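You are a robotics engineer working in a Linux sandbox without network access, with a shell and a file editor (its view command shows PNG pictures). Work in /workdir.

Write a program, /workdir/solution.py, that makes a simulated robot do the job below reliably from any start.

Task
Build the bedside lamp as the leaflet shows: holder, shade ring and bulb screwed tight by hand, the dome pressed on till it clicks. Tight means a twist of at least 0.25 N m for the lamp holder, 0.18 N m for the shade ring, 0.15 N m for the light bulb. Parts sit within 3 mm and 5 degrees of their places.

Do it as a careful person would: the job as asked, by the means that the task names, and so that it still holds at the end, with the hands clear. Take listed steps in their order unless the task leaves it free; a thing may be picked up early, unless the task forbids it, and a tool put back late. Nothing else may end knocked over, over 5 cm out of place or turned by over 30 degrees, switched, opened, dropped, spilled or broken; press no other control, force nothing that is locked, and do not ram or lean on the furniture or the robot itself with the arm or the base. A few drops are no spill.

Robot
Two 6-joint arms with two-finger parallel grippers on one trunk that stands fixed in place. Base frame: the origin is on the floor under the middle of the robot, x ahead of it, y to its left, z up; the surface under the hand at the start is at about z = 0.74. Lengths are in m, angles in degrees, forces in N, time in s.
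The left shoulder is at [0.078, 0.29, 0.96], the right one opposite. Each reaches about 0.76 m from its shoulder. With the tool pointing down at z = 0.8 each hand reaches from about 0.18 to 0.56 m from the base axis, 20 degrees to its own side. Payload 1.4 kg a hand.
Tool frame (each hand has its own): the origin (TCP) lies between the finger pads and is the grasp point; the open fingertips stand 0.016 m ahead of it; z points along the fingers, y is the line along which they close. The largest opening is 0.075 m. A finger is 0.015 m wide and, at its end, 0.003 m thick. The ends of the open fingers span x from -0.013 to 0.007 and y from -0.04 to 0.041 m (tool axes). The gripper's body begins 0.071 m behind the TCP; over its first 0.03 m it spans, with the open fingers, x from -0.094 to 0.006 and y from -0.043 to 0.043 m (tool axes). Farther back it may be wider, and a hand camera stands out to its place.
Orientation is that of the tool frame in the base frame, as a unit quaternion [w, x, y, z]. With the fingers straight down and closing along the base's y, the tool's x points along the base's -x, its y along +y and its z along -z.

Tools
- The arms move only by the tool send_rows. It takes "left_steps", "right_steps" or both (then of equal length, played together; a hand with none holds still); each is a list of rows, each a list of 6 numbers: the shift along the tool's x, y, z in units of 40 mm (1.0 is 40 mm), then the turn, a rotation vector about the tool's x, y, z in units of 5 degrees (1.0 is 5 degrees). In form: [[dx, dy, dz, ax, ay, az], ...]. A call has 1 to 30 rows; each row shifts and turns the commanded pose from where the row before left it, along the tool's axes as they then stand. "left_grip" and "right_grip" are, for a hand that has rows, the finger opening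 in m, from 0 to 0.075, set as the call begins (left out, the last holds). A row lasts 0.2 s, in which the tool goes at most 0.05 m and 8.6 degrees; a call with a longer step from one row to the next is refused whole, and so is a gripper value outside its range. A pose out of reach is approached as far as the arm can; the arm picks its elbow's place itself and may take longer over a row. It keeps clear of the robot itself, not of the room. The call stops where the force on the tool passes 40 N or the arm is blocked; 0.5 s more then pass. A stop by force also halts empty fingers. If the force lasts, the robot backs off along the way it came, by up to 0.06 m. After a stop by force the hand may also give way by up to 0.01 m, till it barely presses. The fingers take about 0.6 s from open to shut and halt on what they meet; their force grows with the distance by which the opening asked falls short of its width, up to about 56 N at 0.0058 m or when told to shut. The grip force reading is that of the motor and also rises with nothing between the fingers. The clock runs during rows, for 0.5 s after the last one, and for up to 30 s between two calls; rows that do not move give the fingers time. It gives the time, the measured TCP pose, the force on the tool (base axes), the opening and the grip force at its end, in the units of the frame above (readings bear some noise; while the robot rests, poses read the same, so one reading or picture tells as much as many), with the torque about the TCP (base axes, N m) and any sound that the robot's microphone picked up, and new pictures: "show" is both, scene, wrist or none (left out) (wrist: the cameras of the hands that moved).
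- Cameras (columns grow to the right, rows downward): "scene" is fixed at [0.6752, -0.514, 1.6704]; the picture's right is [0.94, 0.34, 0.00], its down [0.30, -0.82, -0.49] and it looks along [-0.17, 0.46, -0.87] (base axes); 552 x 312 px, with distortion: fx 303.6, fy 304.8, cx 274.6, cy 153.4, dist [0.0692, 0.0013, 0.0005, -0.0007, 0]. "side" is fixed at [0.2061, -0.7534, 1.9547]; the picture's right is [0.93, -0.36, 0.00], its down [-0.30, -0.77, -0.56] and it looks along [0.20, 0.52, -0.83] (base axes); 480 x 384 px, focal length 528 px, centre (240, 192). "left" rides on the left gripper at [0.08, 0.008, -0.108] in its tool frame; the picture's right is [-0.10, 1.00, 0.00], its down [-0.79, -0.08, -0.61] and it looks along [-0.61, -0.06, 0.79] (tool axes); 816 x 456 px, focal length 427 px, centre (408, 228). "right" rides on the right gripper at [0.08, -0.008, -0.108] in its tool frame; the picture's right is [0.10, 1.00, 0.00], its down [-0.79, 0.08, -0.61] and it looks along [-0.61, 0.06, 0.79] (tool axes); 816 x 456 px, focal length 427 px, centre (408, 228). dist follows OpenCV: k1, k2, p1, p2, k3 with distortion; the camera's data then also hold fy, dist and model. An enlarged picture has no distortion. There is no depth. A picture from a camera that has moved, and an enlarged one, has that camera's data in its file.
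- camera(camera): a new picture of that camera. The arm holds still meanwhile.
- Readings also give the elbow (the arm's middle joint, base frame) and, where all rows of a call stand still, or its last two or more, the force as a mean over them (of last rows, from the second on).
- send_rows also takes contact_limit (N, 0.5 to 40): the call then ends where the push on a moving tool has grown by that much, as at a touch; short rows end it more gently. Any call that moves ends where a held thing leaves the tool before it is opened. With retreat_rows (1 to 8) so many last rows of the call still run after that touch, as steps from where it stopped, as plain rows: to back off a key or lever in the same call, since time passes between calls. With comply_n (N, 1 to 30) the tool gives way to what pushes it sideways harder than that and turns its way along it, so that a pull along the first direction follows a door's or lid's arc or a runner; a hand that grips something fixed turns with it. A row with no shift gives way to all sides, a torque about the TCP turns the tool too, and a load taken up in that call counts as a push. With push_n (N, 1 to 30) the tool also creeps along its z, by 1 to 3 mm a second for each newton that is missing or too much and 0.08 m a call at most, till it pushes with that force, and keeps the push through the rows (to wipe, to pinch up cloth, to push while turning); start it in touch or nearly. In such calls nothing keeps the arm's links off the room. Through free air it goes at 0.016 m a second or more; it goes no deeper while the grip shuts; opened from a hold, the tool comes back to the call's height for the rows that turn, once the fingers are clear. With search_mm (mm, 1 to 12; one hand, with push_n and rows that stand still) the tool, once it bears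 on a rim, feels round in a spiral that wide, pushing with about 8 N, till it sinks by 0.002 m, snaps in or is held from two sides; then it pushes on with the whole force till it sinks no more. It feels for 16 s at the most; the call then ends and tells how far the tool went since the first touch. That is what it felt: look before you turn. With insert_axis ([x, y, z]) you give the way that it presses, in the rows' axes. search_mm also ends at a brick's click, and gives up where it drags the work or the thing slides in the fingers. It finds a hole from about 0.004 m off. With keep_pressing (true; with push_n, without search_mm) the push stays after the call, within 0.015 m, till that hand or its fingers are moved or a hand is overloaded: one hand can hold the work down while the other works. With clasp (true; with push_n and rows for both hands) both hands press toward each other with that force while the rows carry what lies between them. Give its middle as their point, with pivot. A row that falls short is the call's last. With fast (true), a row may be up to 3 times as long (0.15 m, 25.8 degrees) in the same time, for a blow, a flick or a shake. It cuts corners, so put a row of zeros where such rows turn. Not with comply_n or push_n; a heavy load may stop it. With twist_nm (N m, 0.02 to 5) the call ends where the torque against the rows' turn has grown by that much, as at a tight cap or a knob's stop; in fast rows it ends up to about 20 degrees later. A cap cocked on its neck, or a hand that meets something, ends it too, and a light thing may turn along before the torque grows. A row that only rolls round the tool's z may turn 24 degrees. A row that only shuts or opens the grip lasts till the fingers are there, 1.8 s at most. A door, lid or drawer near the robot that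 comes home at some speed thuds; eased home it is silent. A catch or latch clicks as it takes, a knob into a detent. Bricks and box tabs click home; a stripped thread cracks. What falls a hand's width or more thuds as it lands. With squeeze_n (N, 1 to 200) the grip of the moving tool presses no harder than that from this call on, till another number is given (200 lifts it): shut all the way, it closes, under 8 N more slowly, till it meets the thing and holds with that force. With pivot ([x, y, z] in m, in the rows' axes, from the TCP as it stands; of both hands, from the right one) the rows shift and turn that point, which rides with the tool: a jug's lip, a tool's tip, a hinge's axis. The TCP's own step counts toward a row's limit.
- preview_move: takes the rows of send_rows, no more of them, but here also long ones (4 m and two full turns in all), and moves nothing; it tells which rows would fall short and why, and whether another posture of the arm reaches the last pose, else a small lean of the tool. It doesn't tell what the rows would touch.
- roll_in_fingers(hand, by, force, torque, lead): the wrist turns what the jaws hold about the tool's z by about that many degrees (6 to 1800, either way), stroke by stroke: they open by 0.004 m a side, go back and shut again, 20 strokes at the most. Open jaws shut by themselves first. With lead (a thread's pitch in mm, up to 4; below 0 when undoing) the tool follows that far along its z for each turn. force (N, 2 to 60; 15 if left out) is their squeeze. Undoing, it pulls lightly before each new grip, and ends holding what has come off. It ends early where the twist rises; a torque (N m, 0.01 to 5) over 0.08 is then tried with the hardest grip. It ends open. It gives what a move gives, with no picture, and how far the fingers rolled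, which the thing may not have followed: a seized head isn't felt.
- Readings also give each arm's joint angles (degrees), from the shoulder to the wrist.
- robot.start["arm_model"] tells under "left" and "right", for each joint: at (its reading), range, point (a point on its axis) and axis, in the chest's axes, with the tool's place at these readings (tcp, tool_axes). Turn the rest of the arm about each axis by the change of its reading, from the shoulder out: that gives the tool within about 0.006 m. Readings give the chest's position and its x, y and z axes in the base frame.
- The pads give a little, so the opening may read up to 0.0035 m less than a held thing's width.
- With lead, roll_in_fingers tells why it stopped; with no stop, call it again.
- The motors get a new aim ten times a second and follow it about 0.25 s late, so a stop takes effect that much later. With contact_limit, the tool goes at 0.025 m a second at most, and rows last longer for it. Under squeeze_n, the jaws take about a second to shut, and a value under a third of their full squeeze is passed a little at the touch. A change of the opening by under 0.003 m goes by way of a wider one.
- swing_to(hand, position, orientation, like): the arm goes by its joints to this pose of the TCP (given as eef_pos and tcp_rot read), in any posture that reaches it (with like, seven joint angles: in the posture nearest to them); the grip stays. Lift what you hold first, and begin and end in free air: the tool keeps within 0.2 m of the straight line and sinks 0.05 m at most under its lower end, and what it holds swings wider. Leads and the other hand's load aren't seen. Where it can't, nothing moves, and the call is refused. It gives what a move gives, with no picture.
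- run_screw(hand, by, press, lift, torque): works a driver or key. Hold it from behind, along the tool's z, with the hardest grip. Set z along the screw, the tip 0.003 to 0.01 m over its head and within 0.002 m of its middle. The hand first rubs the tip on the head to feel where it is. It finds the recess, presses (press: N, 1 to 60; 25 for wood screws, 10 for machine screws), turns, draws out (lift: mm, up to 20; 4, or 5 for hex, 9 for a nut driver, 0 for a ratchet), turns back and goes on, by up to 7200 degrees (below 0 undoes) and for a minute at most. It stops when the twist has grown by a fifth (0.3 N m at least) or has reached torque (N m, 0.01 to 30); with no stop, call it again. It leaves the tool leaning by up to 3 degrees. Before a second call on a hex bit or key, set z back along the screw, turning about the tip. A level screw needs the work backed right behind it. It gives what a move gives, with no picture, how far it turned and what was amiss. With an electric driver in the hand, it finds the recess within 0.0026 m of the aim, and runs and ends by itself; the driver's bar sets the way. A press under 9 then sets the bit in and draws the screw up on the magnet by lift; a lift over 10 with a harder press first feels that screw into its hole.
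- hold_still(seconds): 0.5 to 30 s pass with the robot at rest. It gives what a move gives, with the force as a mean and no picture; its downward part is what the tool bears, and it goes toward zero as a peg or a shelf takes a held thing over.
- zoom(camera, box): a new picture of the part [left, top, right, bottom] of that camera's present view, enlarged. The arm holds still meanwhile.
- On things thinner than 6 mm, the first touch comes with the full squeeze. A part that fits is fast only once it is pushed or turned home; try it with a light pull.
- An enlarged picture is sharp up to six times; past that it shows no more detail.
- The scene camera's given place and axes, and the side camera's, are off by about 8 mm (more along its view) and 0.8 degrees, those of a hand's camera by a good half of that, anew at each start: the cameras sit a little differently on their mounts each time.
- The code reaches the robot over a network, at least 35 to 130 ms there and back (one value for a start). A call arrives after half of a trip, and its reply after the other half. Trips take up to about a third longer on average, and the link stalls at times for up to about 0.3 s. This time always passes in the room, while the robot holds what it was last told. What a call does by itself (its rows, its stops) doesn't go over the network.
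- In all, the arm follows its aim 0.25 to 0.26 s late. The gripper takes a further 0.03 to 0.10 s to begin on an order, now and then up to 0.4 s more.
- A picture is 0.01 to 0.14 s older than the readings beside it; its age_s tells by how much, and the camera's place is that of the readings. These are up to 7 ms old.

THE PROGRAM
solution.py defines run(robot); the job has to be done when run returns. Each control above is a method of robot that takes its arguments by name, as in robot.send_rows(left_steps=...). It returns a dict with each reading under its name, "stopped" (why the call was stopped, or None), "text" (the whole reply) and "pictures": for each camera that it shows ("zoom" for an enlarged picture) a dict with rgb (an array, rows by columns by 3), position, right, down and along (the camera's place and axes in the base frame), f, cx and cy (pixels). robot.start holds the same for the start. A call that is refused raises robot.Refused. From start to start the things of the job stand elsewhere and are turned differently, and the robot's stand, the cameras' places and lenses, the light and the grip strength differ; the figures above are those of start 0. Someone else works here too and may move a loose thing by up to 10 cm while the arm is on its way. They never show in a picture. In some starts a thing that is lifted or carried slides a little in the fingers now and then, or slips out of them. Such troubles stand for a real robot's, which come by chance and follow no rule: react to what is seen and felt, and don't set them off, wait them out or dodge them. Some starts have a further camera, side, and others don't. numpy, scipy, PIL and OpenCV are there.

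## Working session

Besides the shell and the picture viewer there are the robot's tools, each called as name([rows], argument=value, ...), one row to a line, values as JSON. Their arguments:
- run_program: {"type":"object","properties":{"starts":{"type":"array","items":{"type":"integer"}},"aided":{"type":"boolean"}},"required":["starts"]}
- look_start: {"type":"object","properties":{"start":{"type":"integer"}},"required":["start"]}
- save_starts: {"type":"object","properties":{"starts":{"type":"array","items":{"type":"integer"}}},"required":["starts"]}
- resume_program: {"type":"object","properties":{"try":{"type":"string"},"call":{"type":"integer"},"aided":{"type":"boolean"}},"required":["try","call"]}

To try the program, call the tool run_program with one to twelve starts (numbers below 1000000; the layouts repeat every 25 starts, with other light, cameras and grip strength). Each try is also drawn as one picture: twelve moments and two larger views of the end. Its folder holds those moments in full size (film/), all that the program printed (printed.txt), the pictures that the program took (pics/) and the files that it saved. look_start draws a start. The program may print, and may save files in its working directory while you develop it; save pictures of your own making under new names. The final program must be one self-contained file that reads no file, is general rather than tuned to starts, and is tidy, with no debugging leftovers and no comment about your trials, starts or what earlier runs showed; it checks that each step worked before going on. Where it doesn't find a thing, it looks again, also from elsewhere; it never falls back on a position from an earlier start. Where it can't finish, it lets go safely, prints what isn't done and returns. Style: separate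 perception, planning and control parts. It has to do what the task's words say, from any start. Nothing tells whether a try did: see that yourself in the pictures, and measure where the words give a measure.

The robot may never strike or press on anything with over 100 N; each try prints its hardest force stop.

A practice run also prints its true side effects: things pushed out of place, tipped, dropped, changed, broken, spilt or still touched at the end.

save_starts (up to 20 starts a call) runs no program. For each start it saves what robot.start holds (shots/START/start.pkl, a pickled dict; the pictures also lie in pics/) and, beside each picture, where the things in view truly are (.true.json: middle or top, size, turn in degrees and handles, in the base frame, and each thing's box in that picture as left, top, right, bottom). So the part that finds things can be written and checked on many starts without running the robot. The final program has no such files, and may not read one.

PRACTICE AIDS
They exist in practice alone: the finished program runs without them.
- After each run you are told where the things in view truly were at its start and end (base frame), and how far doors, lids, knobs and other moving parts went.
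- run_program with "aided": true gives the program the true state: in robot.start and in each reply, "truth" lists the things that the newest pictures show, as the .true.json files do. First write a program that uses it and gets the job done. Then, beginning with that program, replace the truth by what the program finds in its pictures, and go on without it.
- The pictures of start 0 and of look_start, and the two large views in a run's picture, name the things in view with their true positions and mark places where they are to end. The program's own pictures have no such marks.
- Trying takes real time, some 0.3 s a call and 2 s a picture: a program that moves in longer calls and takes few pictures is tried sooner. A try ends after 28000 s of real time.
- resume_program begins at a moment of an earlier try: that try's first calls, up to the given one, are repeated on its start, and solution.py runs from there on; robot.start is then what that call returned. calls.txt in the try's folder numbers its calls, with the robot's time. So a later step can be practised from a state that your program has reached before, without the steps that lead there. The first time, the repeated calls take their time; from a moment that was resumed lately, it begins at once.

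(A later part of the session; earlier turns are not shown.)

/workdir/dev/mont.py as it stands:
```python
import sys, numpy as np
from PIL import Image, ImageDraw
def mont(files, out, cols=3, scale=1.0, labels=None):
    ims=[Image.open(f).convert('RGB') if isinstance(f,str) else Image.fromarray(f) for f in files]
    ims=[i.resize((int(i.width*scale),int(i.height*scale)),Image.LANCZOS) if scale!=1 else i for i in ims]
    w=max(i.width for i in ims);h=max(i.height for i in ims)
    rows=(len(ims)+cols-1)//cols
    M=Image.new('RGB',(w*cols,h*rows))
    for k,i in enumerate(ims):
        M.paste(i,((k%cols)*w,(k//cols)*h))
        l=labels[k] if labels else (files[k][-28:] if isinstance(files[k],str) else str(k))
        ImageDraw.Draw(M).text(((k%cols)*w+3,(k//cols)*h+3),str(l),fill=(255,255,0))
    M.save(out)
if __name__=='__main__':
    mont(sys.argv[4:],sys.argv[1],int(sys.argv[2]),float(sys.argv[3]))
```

View /workdir/view/a.png

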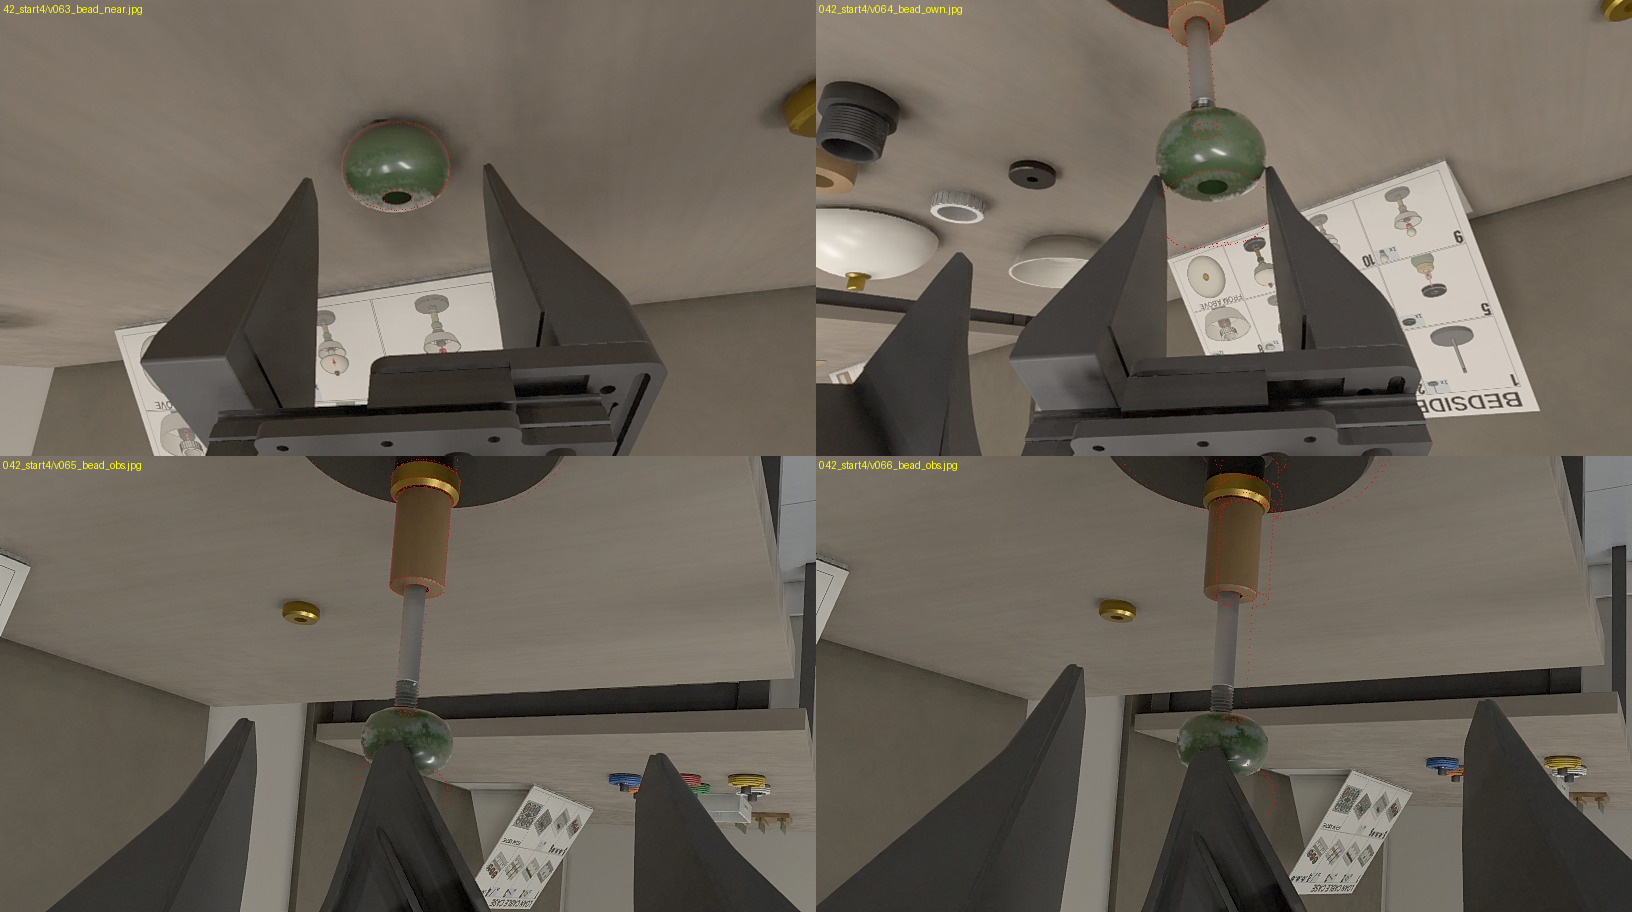

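```bash
cd /workdir; grep -l "^TROUBLE" runs/042_start*/log.txt; ctx(){ grep -n -B$3 -A$4 "^TROUBLE $2" runs/042_start$1/log.txt | cut -c1-230; }; echo "--- 21"; ctx 21 "cover" 6 0;  ctx 21 "ring the lamp" 14 0;  echo "--- 12"; ctx 12 "dome" 6 0; echo "--- 16"; ctx 16 "spacer" 3 0;  echo "--- 17"; ctx 17 "cover" 4 0; for s in 14 20 24 7 9; do echo "--- $s"; ctx $s "" 5 0; done
```

```text
runs/042_start11/log.txt
runs/042_start12/log.txt
runs/042_start14/log.txt
runs/042_start15/log.txt
runs/042_start16/log.txt
runs/042_start17/log.txt
runs/042_start20/log.txt
runs/042_start21/log.txt
runs/042_start24/log.txt
runs/042_start4/log.txt
runs/042_start9/log.txt
--- 21
26-REACH cover left cost 0.0 q [ 46.   26.6 118.1 -11.   88.9   2.3] t 174.9
27-  refit cover [ 0.3 -0.4 -0.4] 0.97 250
28-  refit cover [ 0.1 -0.   0.1] 0.95 301
29-  at [ 0.3 -0.9  1.4] t 186.9 F [-2.9, 2.7, 2.7] M [-0.06, -0.01, -0.07] gap 0.0482 
30-  TEXT 192.2 stopped in row 10 (left hand): the held thing left the tool; the commanded pose is now the measured onestopped in row 10 (left hand): the held thing left the tool; the commanded pose is now the measured one
31-  up [-1.8  0.9 32.3] strain [0. 0. 0. 0. 0. 0.] t 192.2 F [-0.9, -0.5, 0.3] M [-0.01, 0.0, 0.01] gap 0.0 stopped in row 10 (left hand): the held thing left the tool; the commanded pose 
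32:TROUBLE cover the cover is not in the fingers t 192.2 166.2 ['build:2152', 'perform:2101', 'pick:1802', 'lift:1826', 'check_grip:1708']
352-REACH ring right cost 0.0 q [-13.3  21.4 124.3   7.2  90.7   1.7] t 1187.4
353-  refit ring [ 0.3  0.2 -0.2] 0.88 219
354-  refit ring [-0.  -0.8 -0.2] 0.87 214
355-  at [ 1.1 -0.6  1.3] t 1199.7 F [-3.1, 0.4, 2.2] M [-0.03, -0.06, 0.04] gap 0.0721 
356-  up [-6.1  0.  31.5] strain [ 0.1 -0.5 -0.5  0.6 -1.1 -0.1] t 1205.3 F [-0.8, 0.3, -1.9] M [0.0, -0.06, 0.01] gap 0.049 
357-  inhand [ 0.1 -0.2 -0.4] [-0.   0.2  0. ] sup 0.9 188 gap 49.0
358-MATE ring [ 20.3  24.9  85.8  69.1  61.  -78.3]
359-  inhand [-0.5  0.3 -1. ] [-3.5 25.8  1.9] sup 0.62 61 gap 48.6
360-    view own [-1.2 -4.2 25.7] sup 0.62 61 0.64 402 tilt [-0.4 26.2] => [-1.3 -4.1 25.6] +- [0.5 1.4 0.9] true [-1.   0.  16.4]
361-  CREEP right [ 0.   0.1  0.  -0.2  0.  -0.1  0. ]
362-    view obs [-2.7 -2.3 23.1] sup 0.4 108 0.82 697 tilt [-0.4 26.2] => [-1.3 -4.1 25.6] +- [0.5 1.4 0.9] true [-1.   1.  16.4]
363-    view obs [-2.5 -2.3 23.9] sup 0.41 110 0.82 710 tilt [-0.8 26.1] => [-1.3 -4.1 25.6] +- [0.5 1.4 0.9] true [-1.   1.  16.4]
364-    view obs [-2.6 -2.8 24.4] sup 0.33 111 0.82 700 tilt [-0.6 26.3] => [-1.3 -4.1 25.6] +- [0.5 1.4 0.9] true [-1.   1.  16.4]
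365-    view obs [-2.7 -1.4 24.4] sup 0.41 111 0.84 720 tilt [-1.2 26.2] => [-1.3 -4.1 25.6] +- [0.5 1.4 0.9] true [-1.   2.  17.4]
366:TROUBLE ring the lamp is not seen under the ring t 1226.6 1212.5 ['build:2152', 'perform:2102', 'lead_in:1973', 'gauge:1958']
--- 12
391-  height bulb (array([-0.2, -0.5,  1.3]), np.float64(0.85), 121) 0.69 363
392-SEAT bulb 1.33 t 1556.7 foot [439. -74. 740.] tilt 0 yaw 114.0; bulb [439. -74. 892.] tilt 0 yaw 123.0
393-REACH dome right cost 0.0 q [-34.4  12.6 124.4   0.6  89.8   0.9] t 1566.5
394-  refit dome [ 0.  -0.5 -1.5] 0.93 202
395-  refit dome [-0.   0.5  0.3] 0.88 238
396-  at [-0.7 -0.5 -0.9] t 1576.5 F [-2.0, 1.0, -1.1] M [-0.02, -0.06, 0.06] gap 0.0369 
397:TROUBLE dome the fingers missed the dome t 1353.2 1580.9 ['build:2152', 'perform:2101', 'pick:1802', 'lift:1818', 'take:1794']
--- 16
179-SEAT collar -0.32 t 517.9 foot [434.  88. 740.] tilt 0 yaw -112.0; collar [433.  89. 776.] tilt 0 yaw 40.0; collar [434.  89. 851.] tilt 0 yaw 84.0
180-REACH spacer left cost 0.0 q [ 9.8 56.4 65.7 32.7 92.  -0.9] t 534.0
181-  refit spacer [2.4 8.7 0.9] 0.07 184
182:TROUBLE spacer the spacer is not where it was t 534.0 528.9 ['build:2152', 'perform:2101', 'pick:1802', 'lift:1816', 'reach_for:1771', 'refit:1702']
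--
198-  CREEP left [ 0.1 -0.1  0.  -0.3  0.   0.   0. ]
199-REACH spacer right cost 1.8 q [-37.1  63.2  59.2  13.6  91.6   0.2] t 623.4
200-  refit spacer [-2.3 -2.9 -0.8] 0.16 177
201:TROUBLE spacer the spacer is not where it was t 605.8 623.4 ['build:2152', 'perform:2101', 'pick:1802', 'lift:1816', 'reach_for:1771', 'refit:1702']
--- 17
5-DRAG left [469.2  31.6 740. ] [439.2  31.6 740. ] 4
6-  CREEP right [-0.3 -0.1  0.   0.3 -0.1  0.   0. ]
7-REACH foot left cost 0.0 q [ 35.1  24.4 105.6   8.1  89.5  -1. ] t 118.6
8-  refit foot [-0.1  4.5 -3.2] 0.14 147
9:TROUBLE cover the foot is not where it was t 118.6 82.3 ['build:2152', 'perform:2100', 'bring_near:1866', 'drag:1894', 'reach_for:1771', 'refit:1702']
--- 14
4-STOCK missing [] dome[11.6 -4.4  0. ] cover[11.8 -5.3  0. ] ring[11.7 -5.3  0. ] bead[ 9.7 -5.2  0. ] holder[12. -5.  0.] bulb[13.1 -8.6  0. ] spacer[ 9.8 -6.5  0. ] sleeve[10.8 -5.4  0. ] collar[10.5 -5.8  0. ] collar[12.1 -5.3
5-DRAG left [469.  -90.6 740. ] [419.   29.4 740. ] 9
6-  CREEP right [-0.2 -0.2  0.   0.3 -0.1 -0.1  0.1]
7-REACH foot left cost 0.0 q [43.2 43.3 76.  28.5 89.4  1. ] t 123.8
8-  refit foot [ 5.4  6.  -1.7] 0.07 135
9:TROUBLE cover the foot is not where it was t 123.8 86.3 ['build:2152', 'perform:2100', 'bring_near:1866', 'drag:1894', 'reach_for:1771', 'refit:1702']
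--- 20
64-  lamp [-0.1  0.6 -1.1] 0.87 255
65-  height cover (array([-0.1, -0.4,  0.2]), np.float64(0.89), 180) 0.79 75
66-SEAT cover 0.2 t 274.5 foot [ 357. -127.  740.] tilt 0 yaw 149.0; cover [ 356. -127.  742.] tilt 0 yaw -15.0
67-REACH collar left cost 0.0 q [ 13.2  34.8 103.5  10.   88.5  -1.4] t 289.3
68-  refit collar [ 3.5 -0.2  0.9] 0.02 158
69:TROUBLE collar the collar is not where it was t 289.3 284.0 ['build:2152', 'perform:2101', 'pick:1802', 'lift:1816', 'reach_for:1771', 'refit:1702']
--- 24
170-  height bead (array([-0.1, -0.1, -0.2]), np.float64(0.83), 102) 0.7 277
171-SEAT bead -0.25 t 501.6 foot [429. -67. 740.] tilt 0 yaw -122.0; bead [429. -67. 827.] tilt 0 yaw 138.0
172-REACH collar left cost 0.0 q [22.3 62.  50.8 36.7 88.9 -2.1] t 515.8
173-  refit collar [ 1.6 -0.9 -1.4] 0.91 160
174-  refit collar [-0.4  0.8 -1. ] 0.09 171
175:TROUBLE collar the collar is not where it was t 519.4 511.1 ['build:2152', 'perform:2101', 'pick:1802', 'lift:1816', 'reach_for:1774', 'close_in:1778', 'refit:1702']
--- 7
--- 9
130-  refit collar [ 0.6 -0.4 -0.5] 0.9 166
131-  refit collar [-0.6 -0.7 -0.3] 0.94 175
132-  at [-0.9 -1.1  1.1] t 465.3 F [-3.3, 0.0, 8.4] M [-0.21, 0.13, -0.02] gap 0.0517 
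133-  TEXT 473.5 stopped in row 6 (right hand): the held thing left the tool; the commanded pose is now the measured onestopped in row 6 (right hand): the held thing left the tool; the commanded pose is now the measured one
134-  up [ 0.7  0.5 36.4] strain [0. 0. 0. 0. 0. 0.] t 473.5 F [0.3, -0.6, -0.7] M [0.01, -0.02, 0.0] gap 0.0144 stopped in row 6 (right hand): the held thing left the tool; the commanded pose 
135:TROUBLE collar the collar is not in the fingers t 449.8 473.5 ['build:2152', 'perform:2101', 'pick:1802', 'lift:1826', 'check_grip:1708']
```

```bash
cd /workdir; grep -A22 "^TROUBLE dome" runs/042_start12/log.txt | cut -c1-220; echo; sed -n 182,222p runs/042_start16/log.txt | cut -c1-330; ls runs/042_start16 | grep jpg | sed -n 70,100p
```

```text
TROUBLE dome the fingers missed the dome t 1353.2 1580.9 ['build:2152', 'perform:2101', 'pick:1802', 'lift:1818', 'take:1794']
  CREEP right [-0.1  0.   0.  -0.3  0.1  0.   0. ]
  CREEP left [ 0.   0.   0.  -0.1 -0.1  0.3  0.1]
  lamp [-0.4 -1.  -1. ] 0.77 471
  lamp [ 2.   0.3 -0.7] 0.85 225
  lamp [ 0.9 -1.8 -0.4] 0.79 266
  lamp [-2.4  2.4 -0.8] 0.7 494
  lamp [ 0.4 -0.9 -1.1] 0.82 382
  lamp [-0.1  0.7 -0.8] 0.81 643
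  lamp [-0.8 -0.6 -0.2] 0.86 298
  lamp [-0.1  0.5  0. ] 0.91 127
  lamp [ 0.1 -0.   0.5] 0.73 637
  lamp [-0.3 -0.4  0.5] 0.76 706
  lamp [-0.3 -0.4  0.7] 0.8 698
  lamp [1.1 0.4 0.4] 0.85 631
credit [('dome', np.float64(0.95)), ('stand', np.float64(0.92))]
STOCK missing [] dome[-4.2  4.6  0. ] stand[-4.2  4.2  0. ] foot[-65.7 113.2   0. ] cover[ 68.3 -69.8   2. ] collar[ -15.7 -227.8   36. ] sleeve[-88.7 -67.8  47. ] bead[-186.7   30.2   87. ] collar[ -15.7 -227.8  111. ] 
  CREEP left [-0.1  0.1  0.  -0.2  0.   0.   0. ]
REACH dome right cost 0.0 q [-33.7  12.6 123.9   1.1  89.7   1.3] t 1667.6
  refit dome [-0.3 -0.5 -1.6] 0.91 203
  refit dome [-0.2  0.3  0.6] 0.9 228
  at [-0.5 -0.4  0.1] t 1675.0 F [-3.4, 1.9, 0.2] M [-0.06, -0.05, -0.03] gap 0.0367 
  up [-5.1  3.5 31.5] strain [-0.  -0.3 -0.3 -0.5  0.  -0.2] t 1679.8 F [-1.2, 0.3, -2.7] M [-0.02, -0.02, 0.01] gap 0.0147 

TROUBLE spacer the spacer is not where it was t 534.0 528.9 ['build:2152', 'perform:2101', 'pick:1802', 'lift:1816', 'reach_for:1771', 'refit:1702']
  lamp [ 1.4 -0.4 -0.9] 0.83 407
  lamp [-1.6 -0.8 -0.5] 0.84 227
  lamp [ 0.4  0.2 -0.6] 0.72 454
  lamp [-1.1  0.1 -0.4] 0.76 172
  lamp [ 0.1  0.4 -0.6] 0.69 447
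  lamp [ 1.7 -0.4 -0.9] 0.8 432
  lamp [-1.3 -0.4 -0.1] 0.89 444
  lamp [-0.2  0.6 -0.2] 0.89 266
  lamp [ 0.1 -0.7  0.5] 0.86 491
  lamp [ 0.1  0.7 -0.2] 0.86 399
  lamp [-0.4 -1.3 -0.2] 0.86 133
  lamp [ 1.7 -0.4 -0. ] 0.95 79
  CREEP right [ 0.   0.   0.  -0.2  0.   0.   0.1]
credit [('dome', np.float64(1.01)), ('stand', np.float64(0.95)), ('holder', np.float64(0.86)), ('bulb', np.float64(0.88)), ('ring', np.float64(0.84)), ('spacer', np.float64(0.04)), ('shade', np.float64(0.75))]
STOCK missing [] dome[10.2  7.8  0. ] stand[9.9 6.9 0. ] holder[10.5  6.8  0. ] bulb[11.2  6.9  0. ] ring[10.   6.9  0. ] shade[9.8 7.2 0. ] spacer[ -26.8 -907.8    0. ] foot[-213.8   24.2    0. ] cover[ -73.8 -247.8    2. ] collar[ 51.2 -70.8  36. ] sleeve[79.2 73.2 47. ] bead[  63.2 -141.8   87. ] collar[ 51.2 -70.8 111. ]
  CREEP left [ 0.1 -0.1  0.  -0.3  0.   0.   0. ]
REACH spacer right cost 1.8 q [-37.1  63.2  59.2  13.6  91.6   0.2] t 623.4
  refit spacer [-2.3 -2.9 -0.8] 0.16 177
TROUBLE spacer the spacer is not where it was t 605.8 623.4 ['build:2152', 'perform:2101', 'pick:1802', 'lift:1816', 'reach_for:1771', 'refit:1702']
  lamp [ 1.   1.9 -0.5] 0.83 371
  lamp [-3.  -0.5  0.2] 0.75 113
  lamp [ 1.8 -1.  -0.3] 0.89 133
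  lamp [0. 0. 0.] 0.0 0
  lamp [-1.3  1.  -0.5] 0.76 563
  lamp [ 0.1  0.4 -0.2] 0.8 467
  lamp [0. 0. 0.] 0.0 0
  lamp [ 0.2 -0.   0.3] 0.85 286
  lamp [0. 0. 0.] 0.0 0
  lamp [ 0.7 -0.4  0.2] 0.84 480
  lamp [0. 0. 0.] 0.0 0
  lamp [0. 0. 0.] 0.0 0
credit [('dome', np.float64(0.98)), ('stand', np.float64(0.95)), ('holder', np.float64(0.84)), ('bulb', np.float64(0.86)), ('ring', np.float64(0.87)), ('shade', np.float64(0.73)), ('spacer', np.float64(0.08))]
STOCK missing [] dome[10.2  7.8  0. ] stand[9.9 6.9 0. ] holder[10.5  6.8  0. ] bulb[11.2  6.9  0. ] ring[10.   6.9  0. ] shade[9.8 7.2 0. ] spacer[22.6 63.8  0. ] foot[-214.3   25.5    0. ] cover[ -74.3 -246.5    2. ] collar[ 50.7 -69.5  36. ] sleeve[78.7 74.5 47. ] bead[  62.7 -140.5   87. ] collar[ 50.7 -69.5 111. ]
REACH spacer left cost 0.0 q [ 4.1 57.8 61.5 34.2 91.6 -2.1] t 711.4
  refit spacer [ 0.9 -1.3 -1.5] 0.93 188
  refit spacer [-0.2 -0.4  0.4] 0.9 196
  at [-0.8  0.   1.1] t 722.5 F [-6.6, 0.0, 1.8] M [-0.03, -0.03, 0.03] gap 0.0663 
  up [ 1.3 -0.1 35.2] strain [ 0.  -0.8 -0.4  0.  -0.   0.1] t 730.2 F [1.3, -0.4, -2.2] M [0.03, 0.08, 0.06] gap 0.0429 
  inhand [-0.1 -0.2  0.1] [ 0.1  0.1 -0.1] sup 0.99 165 gap 42.9
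MATE spacer [29.3 21.9 99.3 32.6 91.6 -1.1]
v070_collar_own.jpg
v071_collar_obs.jpg
v072_collar_own.jpg
v073_collar_obs.jpg
v074_collar_seat.jpg
v075_spacer_near.jpg
v076_stock.jpg
v077_stock.jpg
v078_stock.jpg
v079_stock.jpg
v080_stock.jpg
v081_stock.jpg
v082_stock.jpg
v083_stock.jpg
v084_stock.jpg
v085_stock.jpg
v086_stock.jpg
v087_stock.jpg
v088_stock.jpg
v089_spacer_near.jpg
v090_stock.jpg
v091_stock.jpg
v092_stock.jpg
v093_stock.jpg
v094_stock.jpg
v095_stock.jpg
v096_stock.jpg
v097_stock.jpg
v098_stock.jpg
v099_stock.jpg
v100_stock.jpg
```

```bash
cd /workdir; grep -nE " 157[5-9]\.| 158[0-2]\." runs/042_start12/calls.txt | cut -c1-260 | head; head -3 runs/042_start12/calls.txt | cut -c1-200; rm -f view/a.png; R=runs/042_start16; python dev/mont.py view/a.png 3 0.75 $R/v07[6-9]_stock.jpg $R/v08[0-7]_stock.jpg $R/v089_spacer_near.jpg
```

```text
1043:1043 1575.3 s send_rows
1044:1044 1576.5 s send_rows
1045:1045 1577.8 s send_rows
1046:1046 1578.8 s send_rows
1047:1047 1580.0 s send_rows
1048:1048 1580.9 s send_rows
1049:1049 1581.7 s send_rows
1050:1050 1582.4 s send_rows
1 6.7 s send_rows
2 9.1 s send_rows
3 13.0 s send_rows
```

View /workdir/view/a.png

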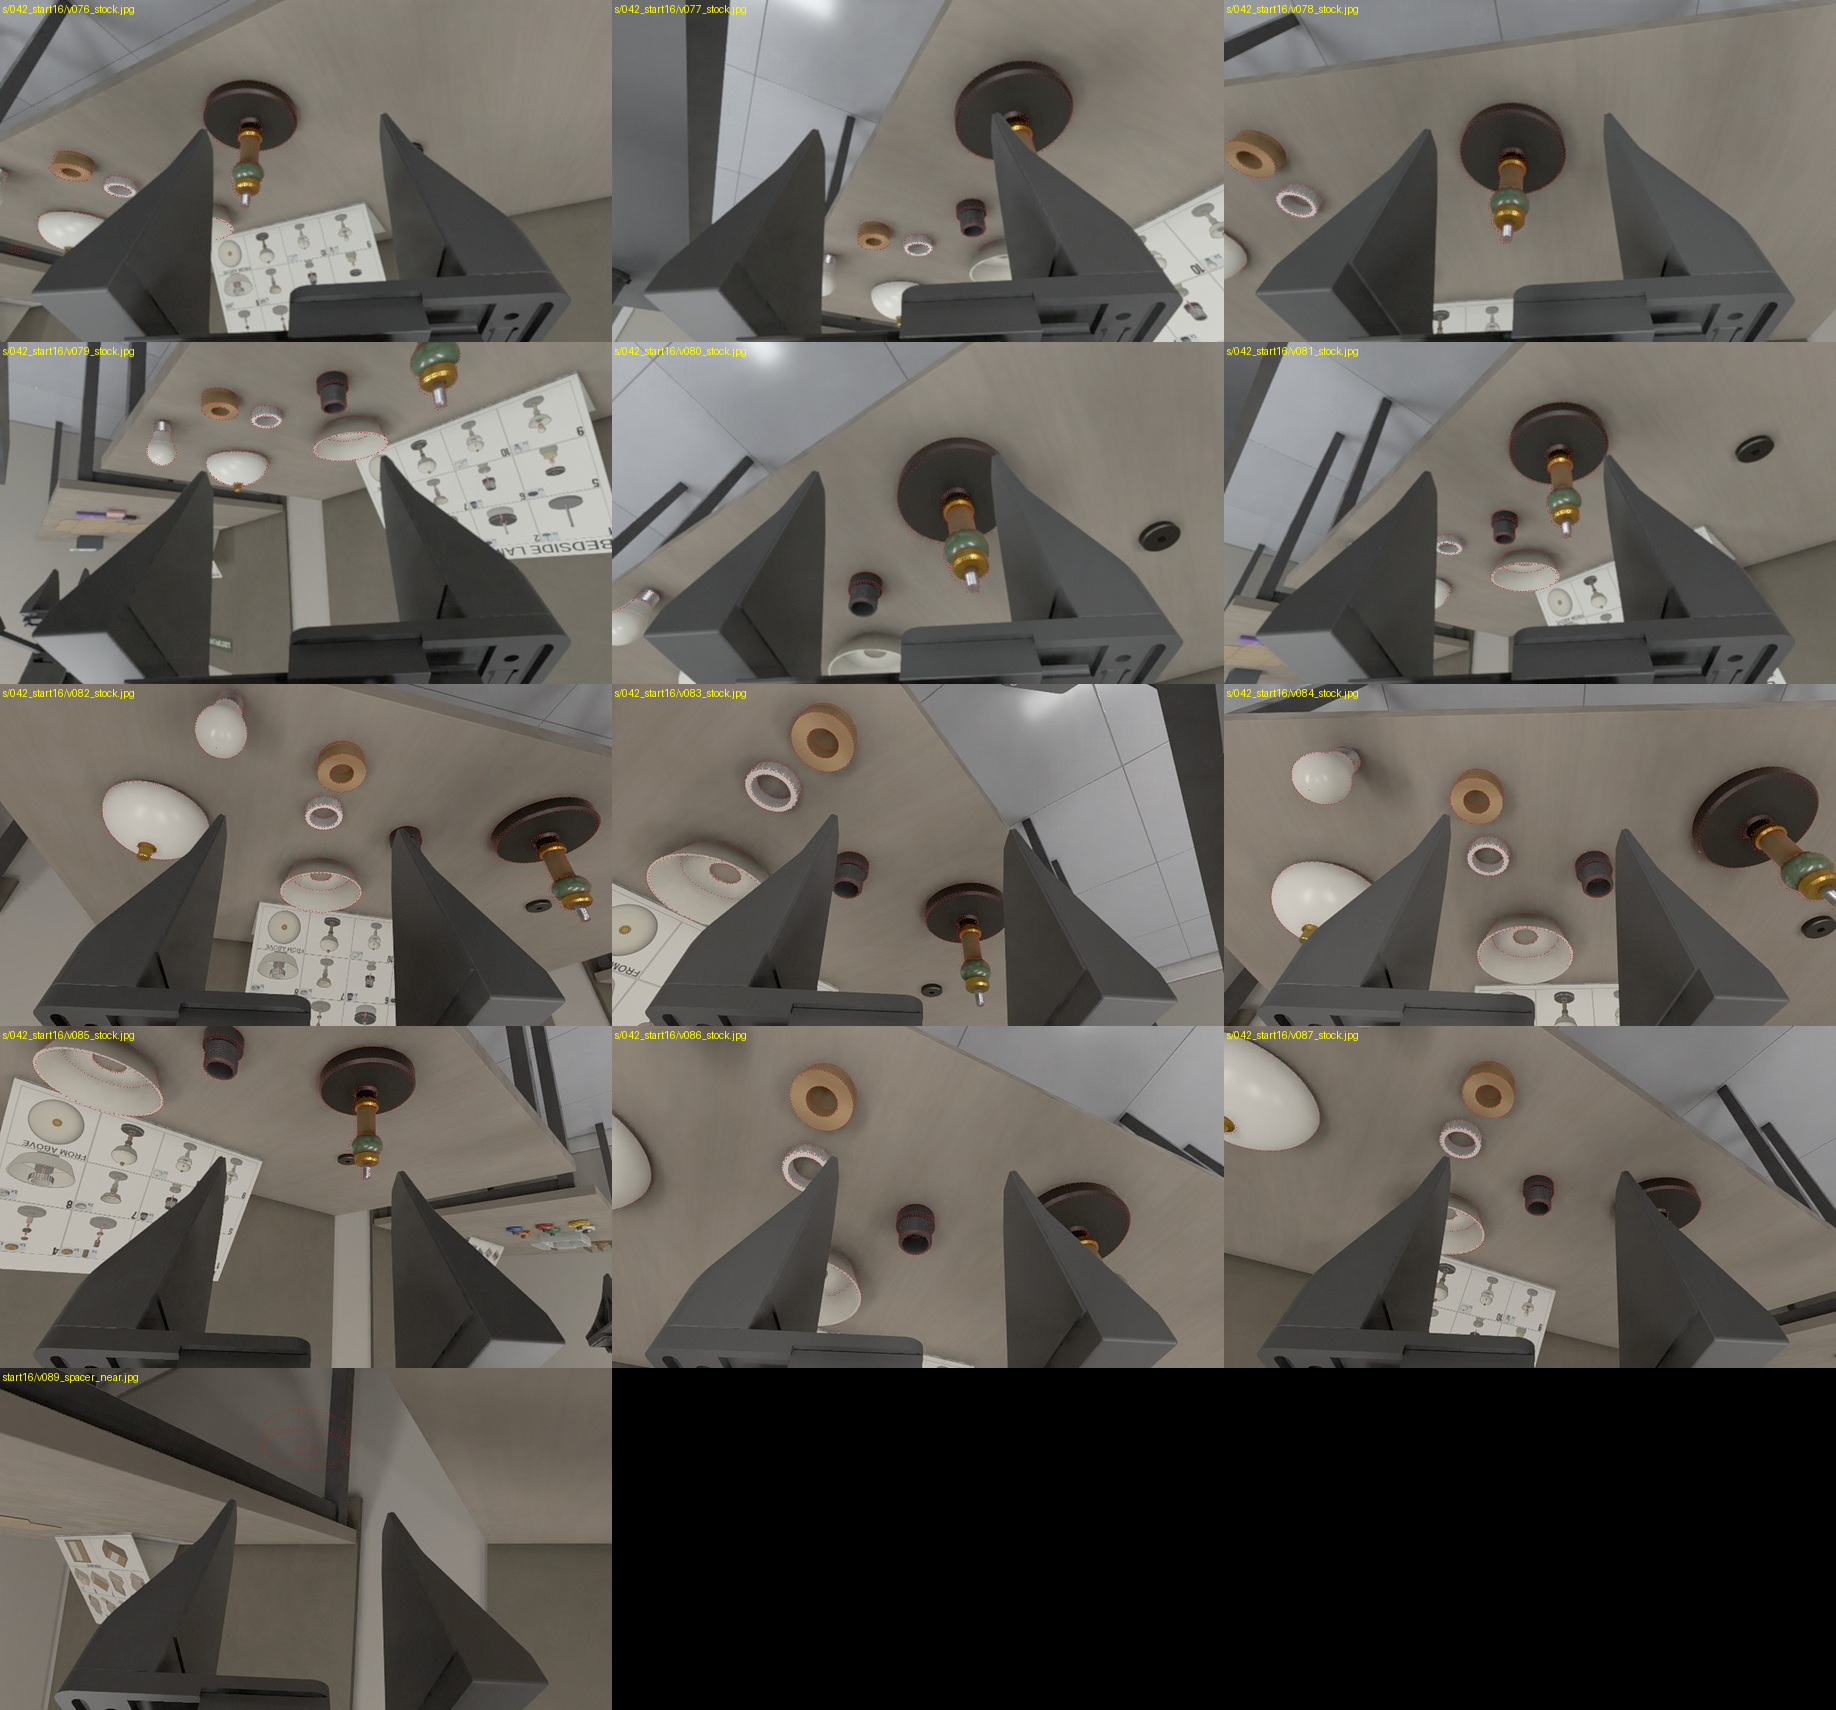

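```bash
cd /workdir; R=runs/042_start21; ls $R | grep "ring.*jpg" | head -20; rm -f view/a.png; python dev/mont.py view/a.png 2 1 $(ls $R/v*_ring_own.jpg | head -1) $(ls $R/v*_ring_obs.jpg | head -1); sed -n 366,420p $R/log.txt | grep -v "  lamp\|CREEP" | cut -c1-220
```

```text
v146_ring_near.jpg
v147_ring_near.jpg
v148_ring_own.jpg
v149_ring_obs.jpg
v150_ring_obs.jpg
v151_ring_obs.jpg
v152_ring_obs.jpg
v173_ring_near.jpg
v174_ring_near.jpg
v175_ring_own.jpg
v176_ring_obs.jpg
v177_ring_own.jpg
v178_ring_obs.jpg
v179_ring_own.jpg
v180_ring_obs.jpg
v181_ring_own.jpg
v182_ring_obs.jpg
v183_ring_near.jpg
v184_ring_near.jpg
v185_ring_near.jpg
TROUBLE ring the lamp is not seen under the ring t 1226.6 1212.5 ['build:2152', 'perform:2102', 'lead_in:1973', 'gauge:1958']
credit [('dome', np.float64(0.97)), ('stand', np.float64(0.96)), ('bulb', np.float64(0.73))]
STOCK missing [] dome[-2.4 -0.4  0. ] stand[-3.8 -1.   0. ] bulb[-3.2 -1.7  0. ] foot[-234.3   -3.4    0. ] cover[-18.3 -66.4   2. ] collar[  -5.3 -196.4   36. ] sleeve[-120.3 -304.4   47. ] bead[-182.3 -130.4   87. ] co
TROUBLE ring the ring cannot be brought to the lamp t 1282.8 1284.7 ['build:2152', 'perform:2102', 'lead_in:1969']
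credit [('dome', np.float64(0.99)), ('stand', np.float64(0.94)), ('bulb', np.float64(0.85)), ('ring', np.float64(0.22))]
STOCK missing [] dome[-2.4 -0.4  0. ] stand[-3.8 -1.   0. ] bulb[-3.2 -1.7  0. ] ring[-28.9  80.2   0. ] foot[-233.3   -5.1    0. ] cover[-17.3 -68.1   2. ] collar[  -4.3 -198.1   36. ] sleeve[-119.3 -306.1   47. ] bead[
REACH ring right cost 0.0 q [ -1.6  16.8 133.2   4.4  91.4   1.9] t 1405.0
  refit ring [-0.2  0.8  0. ] 0.95 224
  refit ring [ 0.3  0.4 -0.1] 0.94 216
  at [ 1.9 -0.3  1.1] t 1416.9 F [-0.2, -1.4, 1.5] M [-0.05, -0.01, 0.03] gap 0.0716 
  up [-9.4  0.4 31.2] strain [ 0.1 -0.8 -0.1  0.4 -1.3  0.2] t 1422.5 F [-1.0, -1.2, -2.4] M [0.01, -0.05, 0.04] gap 0.0496 
  inhand [-0.  -0.2 -0.2] [ 0.1  0.  -0. ] sup 0.9 192 gap 49.6
MATE ring [ 20.3  24.9  85.8  69.3  61.1 -78.3]
  inhand [-0.1 -0.   0.2] [ 0.1 -0.  -0. ] sup 0.94 189 gap 49.6
    view own [-4.  -0.6 23.9] sup 0.94 189 0.71 363 tilt [0.7 0.2] => [-4.  -0.3 23.7] +- [0.4 1.4 0.9] true [-4.  -1.  23.4]
    view obs [-3.8  0.4 24.6] sup 0.79 82 0.82 747 tilt [0.7 0.1] => [-3.8 -0.2 24.1] +- [0.2 0.3 0.2] true [-4.   0.  24.4]
  settled 0.77 t 1447.7 F [5.6, 1.9, 0.6] M [-0.03, 0.04, 0.03] gap 0.0496 
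  inhand [ 0.  0. -0.] [-0.  0.  0.] sup 0.96 189 gap 49.6
    view own [-0.6 -0.2  5.9] sup 0.96 189 0.76 316 tilt [-0.1 -0. ] => [-0.6 -0.1  5.8] +- [0.2 0.5 0.3] true [ 0.  -1.   6.4]
    view obs [-1.  -0.3  6.4] sup 0.95 82 0.81 701 tilt [ 0.  -0.3] => [-0.5 -0.5  6.1] +- [0.2 0.2 0.2] true [ 0.  -1.   6.4]
  settled 1.14 t 1449.9 F [4.1, 1.4, 0.6] M [-0.09, -0.01, -0.06] gap 0.0496 
  inhand [-0.  0.  0.] [-0.  0.  0.] sup 0.96 189 gap 49.6
    view own [-0.2  0.3  6.1] sup 0.96 189 0.73 321 tilt [-0.4 -0.3] => [-0.1  0.   6.2] +- [0.2 0.3 0.2] true [0.  0.  5.4]
    view obs [-0.4 -0.2  6.4] sup 0.94 87 0.83 700 tilt [-0.5 -0.4] => [-0.1 -0.1  6.3] +- [0.2 0.2 0.1] true [0.  0.  5.4]
  sunk [-0.7 -0.5 -6.7] t 1455.5 F [-1.0, 0.5, 0.5] M [-0.03, 0.01, -0.05] gap 0.0496 
  inhand [ 0.1 -0.  -0.1] [-0.   0.1  0. ] sup 0.95 176 gap 49.6
    view own [-1.2 -0.1 -7.9] sup 0.95 176 0.71 317 tilt [1.4 0.5] => [-0.8 -0.9 -7.1] +- [0.2 0.3 0.2] true [-1.  -1.  -8.6]
    view obs [-1.1 -0.8 -7.7] sup 0.81 78 0.82 645 tilt [1.7 0.5] => [-1.  -0.7 -7.3] +- [0.2 0.2 0.2] true [-1.  -1.  -8.6]
  down [-0.9 -0.1  1.1] t 1458.2 F [4.1, 1.6, 2.5] M [-0.05, 0.13, 0.04] gap 0.0494  ring [ 394. -117.  898.] tilt 0 yaw 30.0
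  drop -1.0
  stroke 162 z 157.2 -6 -1 -2 -2 -3 -1 0 -5 0 -5 [ 0.1 -1.1  0.4] t 1478.3 ring [ 394. -117.  897.] tilt 0 yaw -126.0
REACH ring right cost 2.4 q [  28.6   24.3   78.4   80.5   81.4 -101.5] t 1495.1
```

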